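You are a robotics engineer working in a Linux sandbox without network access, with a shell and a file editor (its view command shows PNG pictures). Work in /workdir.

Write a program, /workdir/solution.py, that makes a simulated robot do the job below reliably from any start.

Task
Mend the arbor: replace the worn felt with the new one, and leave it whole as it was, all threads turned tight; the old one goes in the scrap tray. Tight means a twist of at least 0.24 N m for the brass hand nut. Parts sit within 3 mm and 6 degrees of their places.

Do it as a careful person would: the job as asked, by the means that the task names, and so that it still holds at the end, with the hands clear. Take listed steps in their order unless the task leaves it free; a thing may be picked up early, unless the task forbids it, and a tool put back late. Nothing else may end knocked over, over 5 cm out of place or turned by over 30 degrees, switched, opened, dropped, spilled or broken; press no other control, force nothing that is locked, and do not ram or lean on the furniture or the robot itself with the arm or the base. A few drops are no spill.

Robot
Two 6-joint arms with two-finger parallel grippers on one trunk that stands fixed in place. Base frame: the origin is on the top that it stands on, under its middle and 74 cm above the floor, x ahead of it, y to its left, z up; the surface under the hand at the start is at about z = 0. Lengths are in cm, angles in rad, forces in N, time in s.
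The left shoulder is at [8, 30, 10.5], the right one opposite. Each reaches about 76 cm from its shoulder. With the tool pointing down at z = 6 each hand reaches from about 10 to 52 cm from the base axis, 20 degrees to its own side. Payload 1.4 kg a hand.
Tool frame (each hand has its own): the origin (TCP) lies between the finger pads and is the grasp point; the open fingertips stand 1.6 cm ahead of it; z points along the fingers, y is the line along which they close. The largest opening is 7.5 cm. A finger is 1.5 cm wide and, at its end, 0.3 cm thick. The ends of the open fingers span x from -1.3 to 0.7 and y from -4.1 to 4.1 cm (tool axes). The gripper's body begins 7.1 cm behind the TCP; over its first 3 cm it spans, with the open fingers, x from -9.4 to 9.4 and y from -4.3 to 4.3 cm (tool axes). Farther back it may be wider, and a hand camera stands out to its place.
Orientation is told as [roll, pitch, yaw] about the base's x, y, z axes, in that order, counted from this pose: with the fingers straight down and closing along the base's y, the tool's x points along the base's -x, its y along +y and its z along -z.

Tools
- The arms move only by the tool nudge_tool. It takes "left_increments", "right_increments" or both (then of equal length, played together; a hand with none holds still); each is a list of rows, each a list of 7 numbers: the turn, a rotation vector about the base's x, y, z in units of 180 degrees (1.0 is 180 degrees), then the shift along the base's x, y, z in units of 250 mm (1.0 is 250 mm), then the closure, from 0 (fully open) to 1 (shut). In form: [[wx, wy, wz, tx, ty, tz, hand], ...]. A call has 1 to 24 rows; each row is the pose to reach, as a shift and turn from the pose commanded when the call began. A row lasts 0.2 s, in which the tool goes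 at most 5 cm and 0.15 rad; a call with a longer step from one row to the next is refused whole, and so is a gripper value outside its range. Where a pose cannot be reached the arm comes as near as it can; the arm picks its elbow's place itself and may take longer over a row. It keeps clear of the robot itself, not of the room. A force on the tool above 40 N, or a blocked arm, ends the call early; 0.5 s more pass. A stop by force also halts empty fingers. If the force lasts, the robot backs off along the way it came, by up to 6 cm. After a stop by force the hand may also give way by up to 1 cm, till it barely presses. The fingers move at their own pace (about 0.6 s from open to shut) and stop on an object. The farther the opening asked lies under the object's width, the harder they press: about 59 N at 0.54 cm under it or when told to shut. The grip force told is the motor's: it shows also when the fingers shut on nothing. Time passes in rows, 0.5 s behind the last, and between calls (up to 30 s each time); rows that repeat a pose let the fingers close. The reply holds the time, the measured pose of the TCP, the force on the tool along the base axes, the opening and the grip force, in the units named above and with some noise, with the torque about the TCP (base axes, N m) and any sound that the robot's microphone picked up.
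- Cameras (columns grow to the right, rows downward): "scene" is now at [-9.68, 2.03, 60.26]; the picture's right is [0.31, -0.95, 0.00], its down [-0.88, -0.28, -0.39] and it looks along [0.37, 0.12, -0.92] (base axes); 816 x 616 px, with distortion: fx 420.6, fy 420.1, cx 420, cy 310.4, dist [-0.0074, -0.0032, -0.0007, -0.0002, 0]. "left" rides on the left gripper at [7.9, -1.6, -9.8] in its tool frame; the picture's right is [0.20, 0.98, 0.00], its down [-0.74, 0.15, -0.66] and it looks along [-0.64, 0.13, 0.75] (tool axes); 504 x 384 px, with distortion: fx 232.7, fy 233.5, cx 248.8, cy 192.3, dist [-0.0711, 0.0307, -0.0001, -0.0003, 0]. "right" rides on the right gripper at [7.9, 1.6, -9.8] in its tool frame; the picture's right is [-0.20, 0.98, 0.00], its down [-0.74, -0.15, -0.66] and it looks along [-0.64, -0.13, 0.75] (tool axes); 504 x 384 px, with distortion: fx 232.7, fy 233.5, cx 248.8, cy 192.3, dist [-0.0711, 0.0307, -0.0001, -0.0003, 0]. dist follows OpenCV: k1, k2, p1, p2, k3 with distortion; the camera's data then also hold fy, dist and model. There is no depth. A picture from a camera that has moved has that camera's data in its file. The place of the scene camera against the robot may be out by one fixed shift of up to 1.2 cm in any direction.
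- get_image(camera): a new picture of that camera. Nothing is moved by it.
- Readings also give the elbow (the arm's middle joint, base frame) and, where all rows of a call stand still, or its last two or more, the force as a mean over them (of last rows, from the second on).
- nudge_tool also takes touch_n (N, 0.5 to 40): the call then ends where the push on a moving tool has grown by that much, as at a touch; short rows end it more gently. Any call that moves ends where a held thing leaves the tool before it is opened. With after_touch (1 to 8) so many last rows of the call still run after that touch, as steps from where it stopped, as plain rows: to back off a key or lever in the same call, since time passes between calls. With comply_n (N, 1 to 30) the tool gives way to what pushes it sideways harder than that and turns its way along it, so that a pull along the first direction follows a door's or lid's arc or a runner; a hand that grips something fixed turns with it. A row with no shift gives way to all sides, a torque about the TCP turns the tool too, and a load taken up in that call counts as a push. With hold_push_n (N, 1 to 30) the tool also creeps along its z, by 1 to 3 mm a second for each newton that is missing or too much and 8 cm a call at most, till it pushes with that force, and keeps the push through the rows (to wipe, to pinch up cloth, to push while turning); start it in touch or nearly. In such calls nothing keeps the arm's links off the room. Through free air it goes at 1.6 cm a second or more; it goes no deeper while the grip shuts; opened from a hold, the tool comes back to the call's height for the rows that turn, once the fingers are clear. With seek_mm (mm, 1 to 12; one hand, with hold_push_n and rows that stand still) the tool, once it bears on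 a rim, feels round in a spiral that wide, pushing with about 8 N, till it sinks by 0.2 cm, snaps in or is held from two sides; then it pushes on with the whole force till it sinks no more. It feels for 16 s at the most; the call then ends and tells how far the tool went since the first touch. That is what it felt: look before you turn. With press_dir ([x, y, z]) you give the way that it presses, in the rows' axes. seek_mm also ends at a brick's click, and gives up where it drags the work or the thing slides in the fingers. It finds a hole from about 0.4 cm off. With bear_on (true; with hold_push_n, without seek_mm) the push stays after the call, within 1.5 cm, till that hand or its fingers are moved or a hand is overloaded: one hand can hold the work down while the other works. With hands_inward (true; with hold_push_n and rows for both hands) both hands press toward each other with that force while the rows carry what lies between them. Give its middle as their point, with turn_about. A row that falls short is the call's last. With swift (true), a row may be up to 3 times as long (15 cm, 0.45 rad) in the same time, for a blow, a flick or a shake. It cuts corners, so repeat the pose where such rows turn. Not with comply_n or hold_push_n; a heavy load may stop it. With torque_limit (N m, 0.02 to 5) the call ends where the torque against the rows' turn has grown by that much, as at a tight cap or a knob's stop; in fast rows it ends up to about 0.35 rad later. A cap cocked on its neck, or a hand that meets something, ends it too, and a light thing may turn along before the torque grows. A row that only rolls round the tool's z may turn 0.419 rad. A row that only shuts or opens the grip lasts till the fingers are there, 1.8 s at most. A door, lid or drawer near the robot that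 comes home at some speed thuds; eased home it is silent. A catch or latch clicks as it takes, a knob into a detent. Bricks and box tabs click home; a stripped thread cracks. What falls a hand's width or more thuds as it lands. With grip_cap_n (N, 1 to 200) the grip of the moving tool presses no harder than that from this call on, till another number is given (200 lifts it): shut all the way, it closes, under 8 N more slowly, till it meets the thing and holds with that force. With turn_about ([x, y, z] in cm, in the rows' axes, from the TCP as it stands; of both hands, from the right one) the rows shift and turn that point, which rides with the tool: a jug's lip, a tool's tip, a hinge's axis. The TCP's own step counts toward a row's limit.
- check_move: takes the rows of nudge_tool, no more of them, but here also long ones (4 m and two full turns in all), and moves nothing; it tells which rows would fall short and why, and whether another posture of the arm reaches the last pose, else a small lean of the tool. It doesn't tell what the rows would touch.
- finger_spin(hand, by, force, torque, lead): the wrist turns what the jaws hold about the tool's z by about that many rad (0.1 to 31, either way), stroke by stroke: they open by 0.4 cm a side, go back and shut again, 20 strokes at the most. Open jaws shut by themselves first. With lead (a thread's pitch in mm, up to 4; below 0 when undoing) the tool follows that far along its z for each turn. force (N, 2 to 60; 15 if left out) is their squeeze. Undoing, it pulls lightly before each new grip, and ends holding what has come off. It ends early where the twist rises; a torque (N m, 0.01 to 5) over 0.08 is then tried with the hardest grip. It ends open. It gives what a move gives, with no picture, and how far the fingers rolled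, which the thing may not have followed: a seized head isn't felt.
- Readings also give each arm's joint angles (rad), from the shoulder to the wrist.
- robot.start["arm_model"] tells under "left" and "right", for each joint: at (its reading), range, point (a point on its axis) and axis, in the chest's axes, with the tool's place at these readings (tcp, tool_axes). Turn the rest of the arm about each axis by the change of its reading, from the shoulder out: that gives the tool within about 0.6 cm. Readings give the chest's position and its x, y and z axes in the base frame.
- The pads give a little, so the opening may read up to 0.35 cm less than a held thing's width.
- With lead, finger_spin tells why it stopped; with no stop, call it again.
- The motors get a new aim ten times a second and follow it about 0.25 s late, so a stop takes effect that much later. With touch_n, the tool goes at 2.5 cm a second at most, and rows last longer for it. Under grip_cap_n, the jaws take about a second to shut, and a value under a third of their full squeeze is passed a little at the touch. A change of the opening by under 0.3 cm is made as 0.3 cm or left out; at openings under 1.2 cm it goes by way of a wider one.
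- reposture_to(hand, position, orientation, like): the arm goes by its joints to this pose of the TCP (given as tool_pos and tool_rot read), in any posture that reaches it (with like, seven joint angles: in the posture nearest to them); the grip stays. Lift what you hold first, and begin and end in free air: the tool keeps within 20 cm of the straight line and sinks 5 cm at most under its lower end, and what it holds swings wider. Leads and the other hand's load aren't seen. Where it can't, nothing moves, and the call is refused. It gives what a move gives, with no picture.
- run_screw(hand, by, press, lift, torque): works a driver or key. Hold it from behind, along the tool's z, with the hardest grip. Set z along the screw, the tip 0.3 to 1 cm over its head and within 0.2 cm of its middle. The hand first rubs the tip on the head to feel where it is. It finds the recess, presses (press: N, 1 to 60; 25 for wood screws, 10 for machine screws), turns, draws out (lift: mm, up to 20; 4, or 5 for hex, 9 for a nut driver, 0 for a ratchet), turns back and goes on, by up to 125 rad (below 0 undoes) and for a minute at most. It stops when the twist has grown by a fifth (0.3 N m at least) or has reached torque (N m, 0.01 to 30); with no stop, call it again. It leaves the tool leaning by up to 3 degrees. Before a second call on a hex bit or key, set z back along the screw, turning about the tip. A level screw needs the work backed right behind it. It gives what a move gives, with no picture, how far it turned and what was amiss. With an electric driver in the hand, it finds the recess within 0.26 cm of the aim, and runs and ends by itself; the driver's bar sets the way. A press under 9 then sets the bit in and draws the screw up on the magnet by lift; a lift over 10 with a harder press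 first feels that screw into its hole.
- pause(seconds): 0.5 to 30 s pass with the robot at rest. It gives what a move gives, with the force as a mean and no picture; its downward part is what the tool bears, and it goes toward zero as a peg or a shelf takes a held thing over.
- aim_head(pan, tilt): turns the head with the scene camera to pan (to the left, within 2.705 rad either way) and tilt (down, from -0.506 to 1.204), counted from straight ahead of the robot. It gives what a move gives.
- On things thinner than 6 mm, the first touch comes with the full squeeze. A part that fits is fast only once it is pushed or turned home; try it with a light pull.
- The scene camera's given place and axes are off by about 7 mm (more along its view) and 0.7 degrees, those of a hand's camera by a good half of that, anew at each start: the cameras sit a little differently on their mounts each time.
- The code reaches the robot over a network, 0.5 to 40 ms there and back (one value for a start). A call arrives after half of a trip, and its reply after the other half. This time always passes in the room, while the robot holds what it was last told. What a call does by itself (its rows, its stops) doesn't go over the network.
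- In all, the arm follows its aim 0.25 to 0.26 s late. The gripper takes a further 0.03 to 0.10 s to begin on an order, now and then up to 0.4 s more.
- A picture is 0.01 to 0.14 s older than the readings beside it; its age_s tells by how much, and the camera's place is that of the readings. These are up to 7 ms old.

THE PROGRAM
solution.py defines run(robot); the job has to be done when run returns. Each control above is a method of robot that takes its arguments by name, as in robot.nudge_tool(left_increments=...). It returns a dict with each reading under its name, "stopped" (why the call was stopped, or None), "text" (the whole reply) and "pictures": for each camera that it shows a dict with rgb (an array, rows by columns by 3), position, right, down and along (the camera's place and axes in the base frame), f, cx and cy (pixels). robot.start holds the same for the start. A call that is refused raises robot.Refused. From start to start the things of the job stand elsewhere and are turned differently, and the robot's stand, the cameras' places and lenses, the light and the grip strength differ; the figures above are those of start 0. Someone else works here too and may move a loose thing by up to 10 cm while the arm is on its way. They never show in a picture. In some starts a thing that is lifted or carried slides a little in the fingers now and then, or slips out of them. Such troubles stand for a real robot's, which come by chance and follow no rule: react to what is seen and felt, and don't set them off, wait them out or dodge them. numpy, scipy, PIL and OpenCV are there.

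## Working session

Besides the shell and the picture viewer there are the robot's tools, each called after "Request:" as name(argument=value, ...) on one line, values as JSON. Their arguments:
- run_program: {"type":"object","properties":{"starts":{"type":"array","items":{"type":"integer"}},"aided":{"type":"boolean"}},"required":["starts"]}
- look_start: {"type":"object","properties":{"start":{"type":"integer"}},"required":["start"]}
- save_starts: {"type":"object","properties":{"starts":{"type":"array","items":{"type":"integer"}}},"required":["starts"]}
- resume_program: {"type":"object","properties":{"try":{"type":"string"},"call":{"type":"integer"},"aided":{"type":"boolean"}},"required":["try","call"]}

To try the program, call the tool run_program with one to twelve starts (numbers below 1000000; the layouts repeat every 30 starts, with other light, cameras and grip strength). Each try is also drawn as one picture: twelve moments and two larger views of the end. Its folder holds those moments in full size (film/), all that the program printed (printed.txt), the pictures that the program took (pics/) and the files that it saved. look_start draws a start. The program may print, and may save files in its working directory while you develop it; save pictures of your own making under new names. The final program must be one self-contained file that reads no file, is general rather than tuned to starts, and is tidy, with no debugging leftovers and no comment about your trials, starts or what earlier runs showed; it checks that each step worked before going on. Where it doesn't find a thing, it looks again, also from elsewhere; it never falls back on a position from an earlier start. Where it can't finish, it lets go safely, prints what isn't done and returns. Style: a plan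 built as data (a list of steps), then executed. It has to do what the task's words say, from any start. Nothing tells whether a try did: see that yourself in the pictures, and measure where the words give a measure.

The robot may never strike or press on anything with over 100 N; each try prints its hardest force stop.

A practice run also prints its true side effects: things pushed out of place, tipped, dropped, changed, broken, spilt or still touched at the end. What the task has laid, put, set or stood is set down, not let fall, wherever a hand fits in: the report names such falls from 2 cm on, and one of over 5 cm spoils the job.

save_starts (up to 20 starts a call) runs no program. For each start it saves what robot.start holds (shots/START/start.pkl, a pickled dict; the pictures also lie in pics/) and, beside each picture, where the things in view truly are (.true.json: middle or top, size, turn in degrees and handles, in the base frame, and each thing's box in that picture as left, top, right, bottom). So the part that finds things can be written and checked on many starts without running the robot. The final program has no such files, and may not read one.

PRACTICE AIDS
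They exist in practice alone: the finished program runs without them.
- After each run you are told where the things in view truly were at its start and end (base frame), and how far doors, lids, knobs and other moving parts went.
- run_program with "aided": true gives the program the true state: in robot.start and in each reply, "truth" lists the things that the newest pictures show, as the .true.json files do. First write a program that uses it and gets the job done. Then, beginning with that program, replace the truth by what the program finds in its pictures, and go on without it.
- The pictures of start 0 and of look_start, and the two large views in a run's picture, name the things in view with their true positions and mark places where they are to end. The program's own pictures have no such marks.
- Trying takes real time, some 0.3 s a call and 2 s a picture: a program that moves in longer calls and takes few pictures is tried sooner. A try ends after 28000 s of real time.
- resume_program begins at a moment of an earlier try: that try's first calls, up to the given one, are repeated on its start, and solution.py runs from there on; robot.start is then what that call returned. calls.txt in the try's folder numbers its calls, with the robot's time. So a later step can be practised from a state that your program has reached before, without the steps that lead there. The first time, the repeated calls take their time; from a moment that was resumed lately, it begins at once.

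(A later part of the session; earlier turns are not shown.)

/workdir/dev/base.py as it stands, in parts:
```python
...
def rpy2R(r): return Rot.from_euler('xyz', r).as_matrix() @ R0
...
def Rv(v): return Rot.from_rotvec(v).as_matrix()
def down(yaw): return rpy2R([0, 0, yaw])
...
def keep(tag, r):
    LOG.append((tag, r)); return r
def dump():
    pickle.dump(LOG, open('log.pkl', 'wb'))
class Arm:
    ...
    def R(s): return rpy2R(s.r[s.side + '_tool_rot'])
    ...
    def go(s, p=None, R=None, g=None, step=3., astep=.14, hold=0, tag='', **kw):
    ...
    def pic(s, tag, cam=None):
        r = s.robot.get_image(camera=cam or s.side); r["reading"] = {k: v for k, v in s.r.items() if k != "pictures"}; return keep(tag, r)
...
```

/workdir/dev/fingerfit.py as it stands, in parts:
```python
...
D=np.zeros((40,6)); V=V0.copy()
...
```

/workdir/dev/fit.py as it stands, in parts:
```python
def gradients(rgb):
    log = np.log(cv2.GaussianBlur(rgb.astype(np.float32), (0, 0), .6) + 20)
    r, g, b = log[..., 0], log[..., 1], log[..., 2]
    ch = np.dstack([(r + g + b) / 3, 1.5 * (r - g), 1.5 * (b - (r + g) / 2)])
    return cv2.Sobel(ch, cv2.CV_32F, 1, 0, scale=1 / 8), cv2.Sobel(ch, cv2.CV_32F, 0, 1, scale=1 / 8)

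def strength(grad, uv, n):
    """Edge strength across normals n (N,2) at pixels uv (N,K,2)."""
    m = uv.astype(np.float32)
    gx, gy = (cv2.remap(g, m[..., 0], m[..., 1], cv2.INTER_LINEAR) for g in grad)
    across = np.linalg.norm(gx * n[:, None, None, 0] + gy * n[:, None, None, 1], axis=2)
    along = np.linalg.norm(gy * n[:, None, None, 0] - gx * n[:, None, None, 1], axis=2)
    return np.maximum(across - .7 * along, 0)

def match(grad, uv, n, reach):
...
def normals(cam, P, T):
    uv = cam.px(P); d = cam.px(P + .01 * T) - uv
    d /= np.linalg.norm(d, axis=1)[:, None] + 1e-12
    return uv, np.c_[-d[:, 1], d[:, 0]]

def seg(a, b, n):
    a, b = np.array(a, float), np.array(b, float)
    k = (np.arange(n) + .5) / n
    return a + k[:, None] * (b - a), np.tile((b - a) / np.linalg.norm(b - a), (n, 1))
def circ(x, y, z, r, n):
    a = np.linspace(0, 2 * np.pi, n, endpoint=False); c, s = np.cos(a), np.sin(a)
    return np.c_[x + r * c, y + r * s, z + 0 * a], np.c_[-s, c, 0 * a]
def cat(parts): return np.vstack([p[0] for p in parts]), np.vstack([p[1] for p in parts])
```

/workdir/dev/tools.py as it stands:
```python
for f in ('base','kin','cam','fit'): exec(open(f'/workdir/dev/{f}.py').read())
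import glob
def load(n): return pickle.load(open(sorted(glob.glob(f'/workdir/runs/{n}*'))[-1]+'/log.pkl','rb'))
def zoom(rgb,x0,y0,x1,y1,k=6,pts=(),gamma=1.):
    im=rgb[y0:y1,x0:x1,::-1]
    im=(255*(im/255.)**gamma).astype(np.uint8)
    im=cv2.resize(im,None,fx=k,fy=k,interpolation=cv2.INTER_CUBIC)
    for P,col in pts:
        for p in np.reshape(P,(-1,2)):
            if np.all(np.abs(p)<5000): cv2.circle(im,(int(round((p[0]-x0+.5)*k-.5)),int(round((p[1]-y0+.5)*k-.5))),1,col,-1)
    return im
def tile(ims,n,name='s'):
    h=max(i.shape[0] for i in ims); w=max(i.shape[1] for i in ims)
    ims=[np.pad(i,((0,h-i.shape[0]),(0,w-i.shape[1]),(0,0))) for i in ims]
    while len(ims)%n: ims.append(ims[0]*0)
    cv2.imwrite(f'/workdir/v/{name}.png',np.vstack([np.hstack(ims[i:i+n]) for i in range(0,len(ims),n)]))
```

View /workdir/v/s.png

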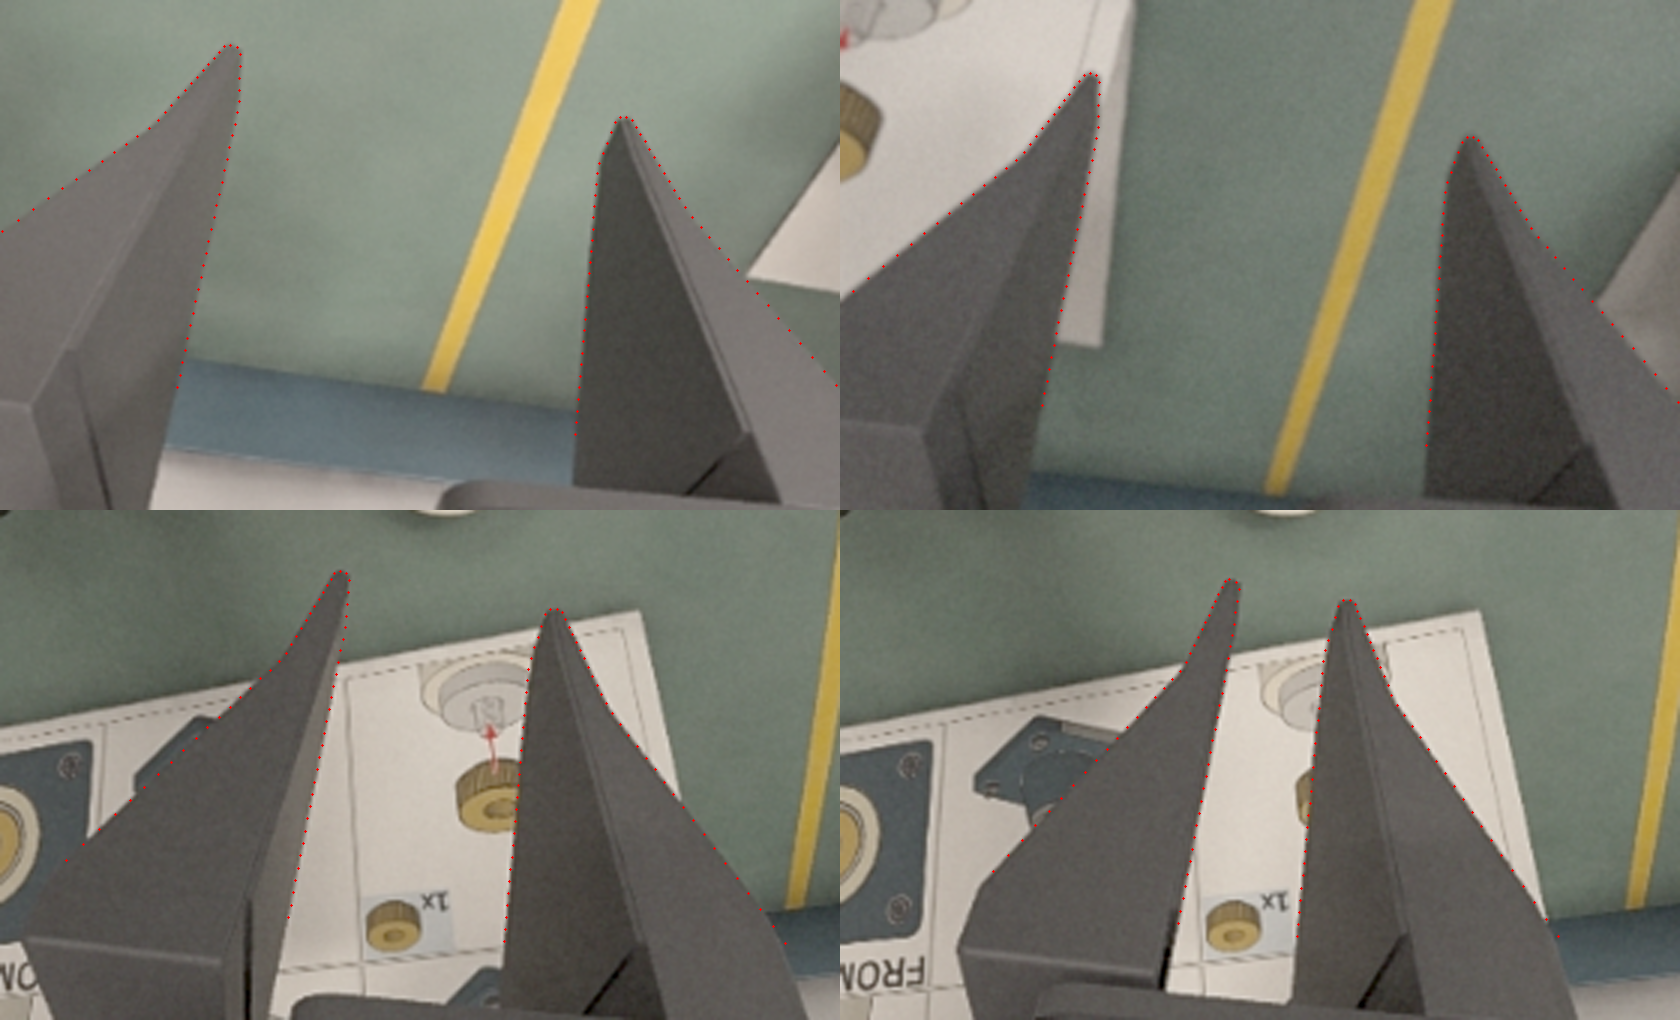

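```bash
cd /workdir; python3 - <<'EOF'
import re
s=open('dev/fit.py').read()
a=s.index('def gradients'); b=s.index('def strength')
s=s[:a]+'''def gradients(rgb):
    img = cv2.GaussianBlur(rgb.astype(np.float32), (0, 0), .6)
    r, g, b = img[..., 0], img[..., 1], img[..., 2]
    grey = (r + g + b) / 3
    ch = np.dstack([grey, 1.5 * (r - g), 1.5 * (b - (r + g) / 2)])
    level = 8 * (cv2.GaussianBlur(grey, (0, 0), 9) + 20)[..., None]
    return cv2.Sobel(ch, cv2.CV_32F, 1, 0) / level, cv2.Sobel(ch, cv2.CV_32F, 0, 1) / level

'''+s[b:]
s+='''
def sides(x, y, z0, z1, r0, r1, eye, n):
    d = eye[:2] - [x, y]; a = np.arctan2(d[1], d[0]); dist = np.hypot(*d)
    r = r0 + (r1 - r0) * (eye[2] - z0) / (z1 - z0)
    h = np.arccos(np.clip(r / dist, -1, 1))
    return cat([seg([x + r0 * np.cos(a + k * h), y + r0 * np.sin(a + k * h), z0], [x + r1 * np.cos(a + k * h), y + r1 * np.sin(a + k * h), z1], n) for k in (-1, 1)])
def hidden(P, eye, solids, grow=-.04):
    """solids: (x, y, z0, z1, r)"""
    d = eye - P; out = np.zeros(len(P), bool)
    for x, y, z0, z1, r in solids:
        a = np.clip((z0 - grow - P[:, 2]) / d[:, 2], 0, 1); b = np.clip((z1 + grow - P[:, 2]) / d[:, 2], 0, 1)
        lo, hi = np.minimum(a, b), np.maximum(a, b)
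        q = P[:, :2] - [x, y]
        t = np.clip(-(q * d[:, :2]).sum(1) / (d[:, :2] ** 2).sum(1), lo, hi)
        out |= (hi > lo) & (np.linalg.norm(q + t[:, None] * d[:, :2], axis=1) < r + grow)
    return out
'''
open('dev/fit.py','w').write(s)
EOF
python3 dev/fingerfit.py | tail -25
cat > dev/arborfit.py <<'EOF'
exec(open('dev/tools.py').read())
from scipy.optimize import least_squares
import copy
FV,FD=pickle.load(open('dev/fingers.pkl','rb'))
g0=dict(px=4.4,py=5.4,ph=1.2,bx=3.4,by=4.3,br=.55,bh=1.7,c0=2.9,c1=2.3,cz=4.8,kr=2.1,kz=5.6,fr=2.1,fz=8.4,f0=7.8,sr=.6,sz=13.0,tr=.45,tz=13.4,nr=1.8,n0=12.45,nz=13.9,hr=.62,wr=2.9,wz=10.9,w0=8.4,gr=2.1,gz=12.0,er=2.9,eh=.62,ex=6.6,ey=11.8)
sg=dict({k:.4 for k in g0},fz=.03,nz=.03,wz=.03,w0=.03,gz=.03,nr=.03,wr=.02,gr=.03,er=.01,ex=.03,ey=.03)
def model(g,state,eye):
    parts=[];sol=[]
    px,py,ph=g['px'],g['py'],g['ph']; c=.7
    for k in(-1,1):
        parts+=[seg([k*px,-py+c,ph],[k*px,py-c,ph],16),seg([-px+c,k*py,ph],[px-c,k*py,ph],14)]
        for j in(-1,1):
            x,y=k*g['bx'],j*g['by']; parts+=[circ(x,y,g['bh'],g['br'],12),circ(x,y,ph,g['br'],12)]; sol.append((x,y,ph,g['bh'],g['br']))
    parts+=[circ(0,0,g['kz'],g['kr'],40)]; sol+=[(0,0,ph,3,(g['c0']+g['c1'])/2),(0,0,3,g['cz'],g['c1']),(0,0,g['cz'],g['kz'],g['kr']),(0,0,g['kz'],g['f0'],1.3),(0,0,g['f0'],g['fz'],g['fr']),(0,0,g['fz'],g['sz'],g['sr'])]
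    if state==0: parts+=[circ(0,0,g['fz'],g['fr'],50)]
    if state<3: parts+=[circ(0,0,g['tz'],g['tr'],16),sides(0,0,[8.4,10.9,12.][state],g['sz'],g['sr'],g['sr'],eye,6)]
    if state>=1: parts+=[circ(0,0,g['wz'],g['wr'],50),circ(0,0,g['w0'],g['wr'],50),sides(0,0,g['w0'],g['wz'],g['wr'],g['wr'],eye,5)]; sol.append((0,0,g['w0'],g['wz'],g['wr']))
    if state>=2: parts+=[circ(0,0,g['gz'],g['gr'],50)]; sol.append((0,0,g['wz'],g['gz'],g['gr']))
    if state>=3: parts+=[circ(0,0,g['nz'],g['nr'],50),circ(0,0,g['n0'],g['nr'],50),circ(0,0,g['nz'],g['hr'],16)]; sol.append((0,0,g['n0'],g['nz'],g['nr']))
    if state>=2: parts+=[circ(g['ex'],g['ey'],2.5,g['er'],40),circ(g['ex'],g['ey'],2.5,g['eh'],10)]
    return *cat(parts),sol
obs=[]
L=load('004')
for i in (4,6,8,10,12,14,16,19,23,25,32): obs.append((3,L[i][1]))
L=load('007')
for i in (15,17): obs.append((2,L[i][1]))
for i in (34,): obs.append((1,L[i][1]))
for i in (56,58,60,62,64,66,68,70,72,74): obs.append((0,L[i][1]))
cams=[];masks=[];tools=[]
for st,r in obs:
    c=Cam(r['pictures']['left']); rd=r['reading']; R=rpy2R(rd['left_tool_rot']); p=np.array(rd['left_tool_pos'])
    c.o=c.o+R@FD[2,:3]; c.R=R@Rv(FD[2,3:])@R.T@c.R
    m=np.zeros((384,504),np.uint8); m[300:]=1
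    for s in(-1,1): cv2.fillPoly(m,[c.px((np.vstack([FV,[[0,2.6,-7],[-3,0,-7]]])+[0,3.75,0])*[1,s,1]@R.T+p).round().astype(np.int32)],1)
    masks.append(cv2.dilate(m,np.ones((7,7))))
    c.o=c.o-[19,7,0]; cams.append(c); tools.append((p-[19,7,0],R))
G=[gradients(c.rgb) for c in cams]
def moved(i,d):
    c=copy.copy(cams[i]); p=tools[i][0]; c.o=p+d[:3]+Rv(d[3:])@(c.o-p); c.R=Rv(d[3:])@c.R; return c
def vis(i,c,g):
    P,T,sol=model(g,obs[i][0],c.o); uv=c.px(P); k=uv.round().astype(int)
    ok=(k[:,0]>3)&(k[:,0]<500)&(k[:,1]>3)&(k[:,1]<380)&~hidden(P,c.o,sol)
    ok[ok]=masks[i][k[ok,1],k[ok,0]]==0
    return P,T,ok
N=len(obs); D=np.zeros((N,6)); g=dict(g0); keys=list(g0); sig=np.r_[[.5]*3,[.04]*3]; K=len(keys)
for i in range(N):
    best=None
    for rz in np.arange(-.08,.081,.02):
        d=np.r_[0,0,0,0,0,rz]; c=moved(i,d); P,T,ok=vis(i,c,g); uv,n=normals(c,P[ok],T[ok]); sh=np.array([(a,b) for a in range(-12,13) for b in range(-12,13)],float)
        sc=np.minimum(strength(G[i],uv[:,None]+sh[None],n),.06).mean(0)
        if best is None or sc.max()>best[0]: best=(sc.max(),d+np.r_[-c.R@np.r_[sh[sc.argmax()]/233*18,0],0,0,0])
    D[i]=best[1]
for it,reach in enumerate((6,5,4,4,3,3,3,2,2,2)):
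    M=[]
    for i in range(N):
        c=moved(i,D[i]); P,T,ok=vis(i,c,g); uv,n=normals(c,P[ok],T[ok]); off,w=match(G[i],uv,n,reach); M.append((uv+off[:,None]*n,n,w,ok))
    def res(x):
        g=dict(zip(keys,x[:K])); D=x[K:].reshape(N,6); out=[[(g[k]-g0[k])/sg[k] for k in keys],(D/sig).ravel()]
        for i,(q,n,w,ok) in enumerate(M):
            c=moved(i,D[i]); e=((c.px(model(g,obs[i][0],c.o)[0][ok])-q)*n).sum(1)/.5
            out.append(w*e/np.sqrt(1+np.abs(e)/1.5))
        return np.concatenate(out)
    S=np.zeros((len(res(np.r_[[g[k] for k in keys],D.ravel()])),K+6*N),bool); S[:,:K]=1; S[K:K+6*N,K:]=np.eye(6*N); o=K+6*N
    for i in range(N): S[o:o+len(M[i][0]),K+6*i:K+6*i+6]=1; o+=len(M[i][0])
    from scipy.optimize._numdiff import approx_derivative
    x=np.r_[[g[k] for k in keys],D.ravel()]
    for _ in range(2):
        J=approx_derivative(res,x,method='2-point',abs_step=1e-5,sparsity=S).toarray(); x=x-np.linalg.lstsq(J,res(x),rcond=None)[0]
    g=dict(zip(keys,x[:K])); D=x[K:].reshape(N,6)
print(res(x).std(),{k:round(float(v),2) for k,v in g.items()})
for i in range(N): print(obs[i][0],tools[i][0],round(np.degrees(obs[i][1]['reading']['left_tool_rot'][2])),D[i,:3],np.degrees(D[i,3:]))
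ims=[]
for i in (7,9,11,13,14,19,21,22):
    c=moved(i,D[i]); P,T,ok=vis(i,c,g); y=int(np.clip(c.px(np.array([0,0,6.]))[1]-105,0,170))
    ims.append(zoom(c.rgb,165,y,330,y+210,k=3,gamma=.6,pts=[(c.px(P[ok]),(0,0,255))]))
tile(ims,4)
EOF
time python3 dev/arborfit.py
```

```text
 [ 0.59  0.75 -1.2 ]
 [ 0.61  2.45 -5.34]]
2 0.5917972493557687 [[-4.39  0.18 -2.66]
 [-0.66 -0.04  1.36]
 [ 0.51  0.01  1.58]
 [ 0.54  0.28  1.6 ]
 [ 0.59  0.74 -1.19]
 [ 0.6   2.51 -5.43]]
D std [0.27 0.29 0.37 0.   0.   0.  ] [0.18 0.19 0.16]
true [ 7.88 -1.61 -9.73] [0.27 0.29 0.36]
[[-0.18  0.26 -0.31]
 [-0.28  0.53 -0.69]
 [-0.33  0.05  0.05]
 [-0.02  0.02  0.06]
 [ 0.04  0.41  0.28]
 [ 0.48  0.06 -0.38]
 [-0.7  -0.01  0.68]
 [-0.25  0.56  0.38]] [[ 0.05  0.3  -0.32]
 [-0.24 -0.21  0.04]
 [ 0.15 -0.37  0.29]
 [-0.24  0.04  0.01]
 [ 0.17  0.04 -0.06]
 [-0.23  0.22  0.18]
 [ 0.18  0.28  0.3 ]
 [-0.05  0.25  0.08]]
0.5850315725030342 {'px': 4.5, 'py': 5.51, 'ph': 1.26, 'bx': 3.29, 'by': 4.3, 'br': 0.68, 'bh': 1.53, 'c0': 2.9, 'c1': 2.3, 'cz': 4.8, 'kr': 2.25, 'kz': 5.56, 'fr': 2.13, 'fz': 8.38, 'f0': 7.8, 'sr': 0.58, 'sz': 13.0, 'tr': 0.53, 'tz': 13.4, 'nr': 1.82, 'n0': 12.6, 'nz': 13.87, 'hr': 0.62, 'wr': 2.9, 'wz': 10.9, 'w0': 8.5, 'gr': 2.13, 'gz': 11.98, 'er': 2.91, 'eh': 0.63, 'ex': 6.56, 'ey': 11.81}
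3 [-0.04  0.1  16.95] -60 [ 0.05  0.42 -0.2 ] [1.27 0.98 2.97]
3 [ 0.03 -0.12 16.9 ] -29 [-0.12  0.31 -0.15] [1.12 1.13 2.55]
3 [ 0.01 -0.11 16.9 ] 0 [-0.13  0.24 -0.13] [0.95 1.17 2.6 ]
3 [ 0.06 -0.08 16.95] 28 [-0.11  0.2  -0.14] [0.91 1.21 2.62]
3 [ 0.02  0.06 16.99] -60 [ 0.    0.45 -0.24] [1.32 0.99 3.03]
3 [ 0.12  0.04 16.93] -91 [-0.01  0.47 -0.27] [1.54 0.91 2.83]
3 [ 0.14 -0.05 16.91] -126 [ 0.07  0.54 -0.33] [1.5  0.99 3.01]
3 [-0.02 -0.05 13.47] -60 [-0.07  0.47 -0.21] [1.24 1.06 2.64]
3 [-4.96  7.95 16.93] -60 [-0.11  0.36 -0.12] [1.27 0.94 3.05]
3 [-5.05  8.03 10.08] -60 [-0.07  0.51 -0.22] [0.83 0.55 2.88]
3 [ 6.53 11.98 14.  ] -29 [-0.12  0.13  0.06] [-0.4   1.16  2.66]
2 [ 0.2   0.26 16.49] -60 [-0.01  0.4  -0.21] [1.15 1.05 2.85]
2 [ 0.22 -0.03 12.59] -60 [ 0.03  0.53 -0.19] [1.27 1.11 2.8 ]
1 [ 0.22 -1.45 15.01] -62 [ 0.14  0.51 -0.29] [1.25 1.23 3.04]
0 [ 0.05 -0.19 16.89] -63 [-0.09  0.4  -0.18] [1.18 0.88 2.66]
0 [ 0.08 -0.2  16.88] -128 [ 0.1   0.59 -0.27] [1.31 0.98 3.09]
0 [-0.12 -0.01 16.85] -94 [-0.03  0.47 -0.26] [1.28 0.92 2.74]
0 [-0.1  -0.06 16.76] -31 [-0.1   0.36 -0.11] [1.04 1.02 2.81]
0 [-0.02 -0.24 16.83] -3 [-0.26  0.26 -0.07] [0.81 0.95 2.64]
0 [ 0.01 -0.14 16.84] 26 [-0.17  0.22 -0.04] [0.94 1.01 2.67]
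0 [ 0.01  0.01 16.85] -62 [-0.03  0.46 -0.14] [1.03 0.92 2.86]
0 [-0.02 -0.11 11.76] -62 [ 0.04  0.57 -0.23] [1.21 1.21 2.82]
0 [-2.49  3.98  9.92] -62 [ 0.01  0.59 -0.22] [0.83 0.73 2.88]
0 [-2.49  4.09 15.7 ] -62 [-0.03  0.43 -0.15] [1.07 1.04 2.82]
real	0m17.647s
user	0m19.642s
sys	0m0.578s
```

View /workdir/v/s.png

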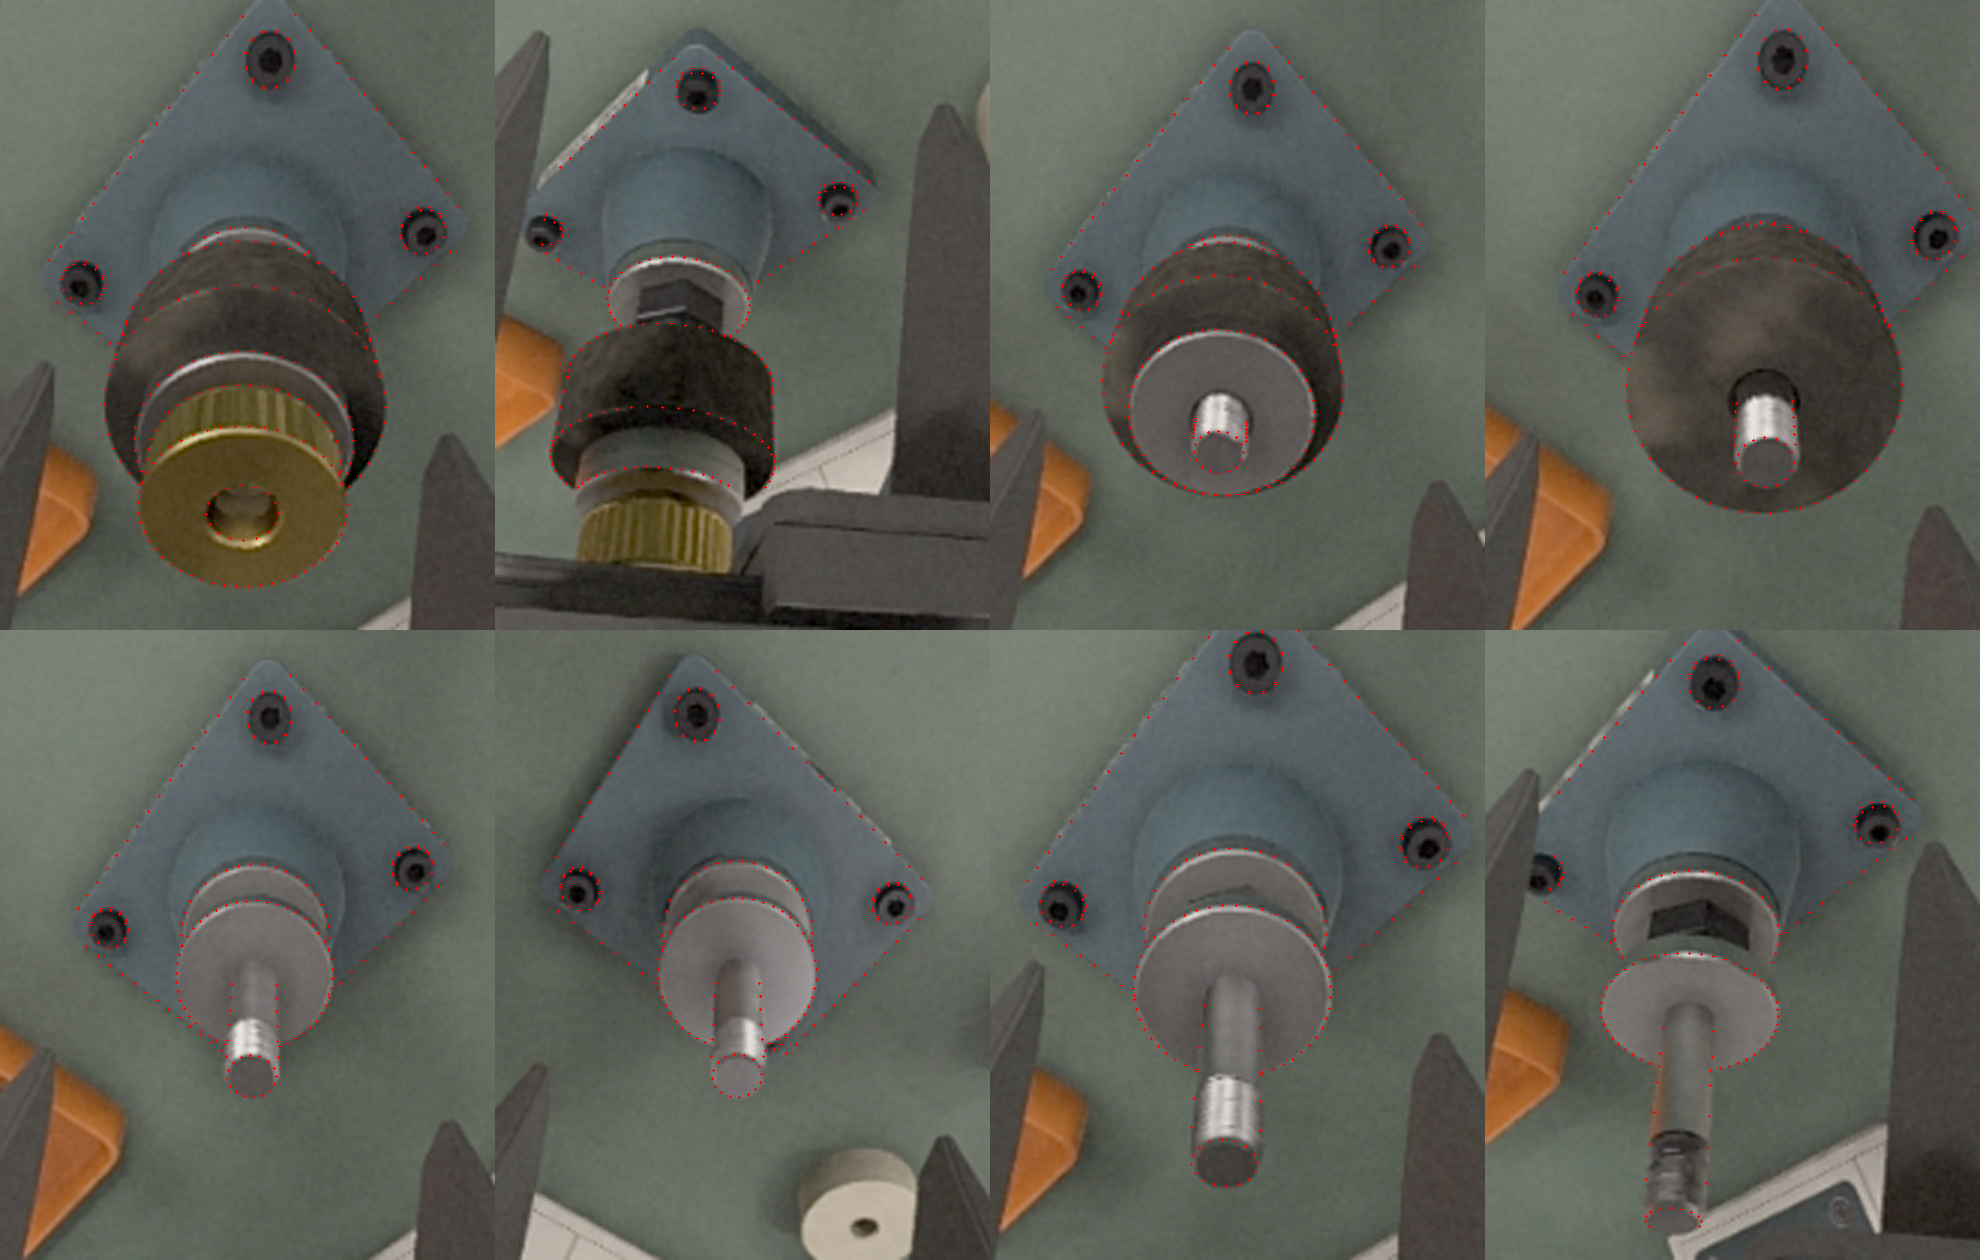

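```bash
cd /workdir; cat > dev/e6.py <<'EOF'
def run(robot):
    keep('start', robot.start)
    L = Arm(robot, 'left')
    L.go([27, 28, 16], down(-.1), tag='up')
    L.go([22, 16, 16.5], down(-.8), tag='over')
    keep('head', robot.aim_head(pan=.3, tilt=1.0))
    for name, R in (('side', rpy2R([-np.pi / 2, 0, 0])), ('front', rpy2R([0, -np.pi / 2, -np.pi / 2]))):
        L.go([21, 8, 24], rpy2R([0, -.9, -1.3]), tag='tilt')
        L.go([22, 2, 27], R, tag=name); L.pic(name, 'scene')
    dump()
EOF
cat dev/base.py dev/kin.py dev/e6.py > solution.py
```

```text
(no output)
```

Request:
run_program(starts=[3])

```text
start 3: the program ran to its end; ended at 13 s after 9 calls; force stops 0; side effects: none; picture: runs/008_start3/film.png
truly, at the start (base frame, cm): new felt middle [13.0, 14.7, 1.3], turned 17.0 degrees; steel flange middle [19.0, 7.0, 11.5], turned -90.0 degrees; brass hand nut middle [19.0, 7.0, 12.9], turned -90.0 degrees; worn felt middle [19.0, 7.0, 9.7], turned -90.0 degrees; tray top [15.0, -10.0, 0.4], turned -90.0 degrees; gauge holder middle [23.0, 50.0, 2.4], turned -90.0 degrees; black clamp knob middle [9.0, 45.0, 1.1], turned 90.0 degrees; leaflet middle [45.7, 3.1, 13.3], turned -90.0 degrees; blue gauge arm middle [10.4, 53.0, 1.2], turned -86.0 degrees; scrap tray middle [15.0, -10.0, 1.5], turned -90.0 degrees; leaflet middle [41.9, 68.0, 13.3], turned -90.0 degrees; granite gauge stand middle [18.0, 68.0, 9.1], turned -90.0 degrees
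truly, at the end (base frame, cm): new felt middle [13.0, 14.7, 1.3], turned 17.0 degrees; steel flange middle [19.0, 7.0, 11.5], turned -90.0 degrees; brass hand nut middle [19.0, 7.0, 12.9], turned -90.0 degrees; worn felt middle [19.0, 7.0, 9.7], turned -90.0 degrees; tray top [15.0, -10.0, 0.4], turned -90.0 degrees; scrap tray middle [15.0, -10.0, 1.5], turned -90.0 degrees; leaflet middle [45.7, 3.1, 13.3], turned -90.0 degrees
up t 1.0 p [27.21 28.1  16.  ] dp [0.21 0.1  0.  ] rot [-0.11 -0.17 -5.67] dR [-0.13 -0.16  0.06] F [3.4, 0.6, 3.0] M [-0.03, -0.01, -0.05] gap 7.5 0.1 stop None
over t 2.5 p [21.91 16.07 16.5 ] dp [-0.09  0.07  0.  ] rot [  0.11  -0.23 -45.78] dR [-0.08 -0.24  0.06] F [-0.8, 2.2, -3.7] M [-0.04, 0.0, 0.03] gap 7.5 0.1 stop None
tilt t 5.8 p [20.96  7.98 24.1 ] dp [-0.04 -0.02  0.1 ] rot [ -0.23 -51.39 -74.31] dR [ 0.13  0.18 -0.01] F [1.3, -0.1, 2.8] M [0.08, 0.08, 0.0] gap 7.5 0.1 stop None
side t 8.7 p [22.17  2.11 27.19] dp [0.17 0.11 0.19] rot [-90.01  -0.17   0.23] dR [-0.01 -0.17  0.23] F [-0.8, -0.6, 3.9] M [0.05, 0.06, 0.03] gap 7.5 0.0 stop None
tilt t 11.7 p [21.08  7.81 24.18] dp [ 0.08 -0.19  0.18] rot [ -0.11 -51.91 -74.31] dR [-0.35 -0.02  0.08] F [1.0, 0.9, 0.5] M [-0.06, 0.05, 0.01] gap 7.5 0.0 stop None
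front t 13.4 p [22.05  2.02 27.19] dp [0.05 0.02 0.19] rot [  9.4  -90.01 -99.18] dR [-0.01  0.    0.22] F [-1.4, 1.4, 1.4] M [0.09, 0.09, -0.01] gap 7.5 0.1 stop None
```

```bash
cd /workdir; python3 - <<'EOF'
exec(open('dev/tools.py').read())
L=load('008'); ims=[]
for t,r in L[1:]:
    if r.get('pictures') and 'reading' in r:
        c=Cam(r['pictures']['scene']); rd=r['reading']; R=rpy2R(rd['left_tool_rot']); p=np.array(rd['left_tool_pos'])
        if t=='side': g=[[x,0,z] for x in range(-12,13,2) for z in range(-24,3,2)]
        else: g=[[-2,y,z] for y in range(-8,9,2) for z in range(-24,3,2)]
        u=c.px(p+R@[0,0,-10]).astype(int)
        ims.append(zoom(c.rgb,max(0,u[0]-170),max(0,u[1]-150),u[0]+150,u[1]+150,k=3,gamma=.55,pts=[(c.px(p+np.array(g)@R.T),(0,0,255)),(c.px(p),(0,255,0))]))
        print(t,p,R,c.o)
tile(ims,2)
EOF
```

```text
side [22.17  2.11 27.19] [[-1.  0.  0.]
 [-0. -0. -1.]
 [-0. -1.  0.]] [-8.31  2.39 61.48]
front [22.05  2.02 27.19] [[-0.  1.  0.]
 [-0.  0. -1.]
 [-1. -0.  0.]] [-8.31  2.39 61.48]
```

View /workdir/v/s.png

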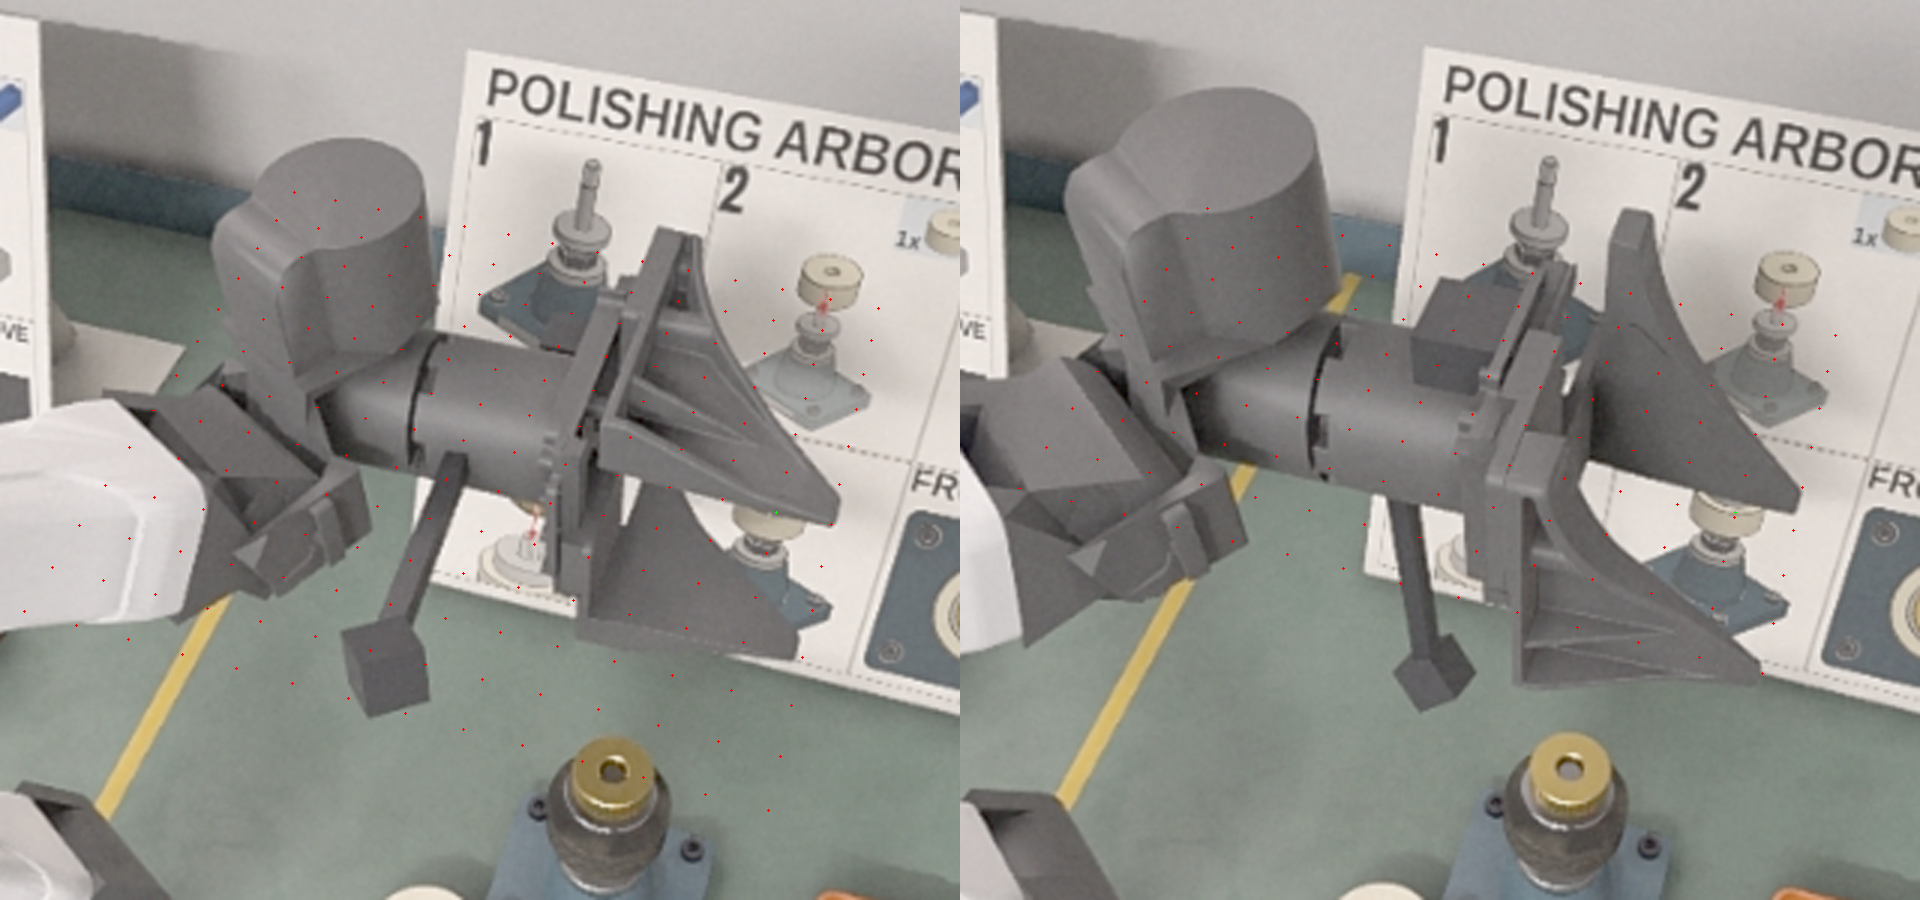

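```bash
cd /workdir; cat > dev/e7.py <<'EOF'
def run(robot):
    keep('start', robot.start)
    L = Arm(robot, 'left'); L.show = lambda t: None
    T = {t['name']: t for t in robot.start['truth']}
    L.go([26, 30, 15], down(0), tag='up')
    L.go([22, 16, 16.8], down(-.8), tag='over')
    for yaw in (-1.05, -2.0, -2.85, -2.0, -1.05, -.1, .75, -.1, -1.05):
        L.go([19, 7, 16.8], down(yaw), tag='yaw', hold=1); L.pic('arbor')
    L.go([19, 7, 13.5], tag='low', hold=1); L.pic('arbor')
    L.go([19, 7, 16.8], tag='low', hold=1); L.pic('arbor')
    for p, y in (([15, 12, 16.8], -1.05), ([23, 14, 16.8], -.7), ([22, 16, 9], -.7), ([22, 16, 16.8], -.7),([17, 0, 15], -1.2), ([16, -4, 12.5], -1.2), ([16, -4, 8], -1.2),([16, -4, 12.5], -1.2),([17, 0, 15], -1.2), ([19, 5, 16.8], -1.2)):
        L.go(p, down(y), tag='m', hold=1); L.pic('arbor')
    L.go([19, 7, 16.8], down(-1.05))
    out = []
    for ax in range(3):
        p0 = L.p
        for s in (1, 1, 1, 1, -1, -1, -1, -1):
            L.go(L.cp + np.eye(3)[ax] * .06 * s, tag='small'); out.append((L.p - p0)[ax])
        print(ax, np.array(out)); out = []
    r = robot.check_move(left_increments=[[0, 0, 0, -.2, .5, 0, 0], [0, 0, 0, -.2, .5, -.6, 0]]); keep('check', r); print({k: v for k, v in r.items() if k != 'truth'})
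    r = robot.check_move(left_increments=[[0, 0, 0, -.02, .05, 0, 0]]); keep('check', r); print({k: v for k, v in r.items() if k != 'truth'})
    dump()
EOF
cat dev/base.py dev/kin.py dev/e7.py > solution.py
```

```text
(no output)
```

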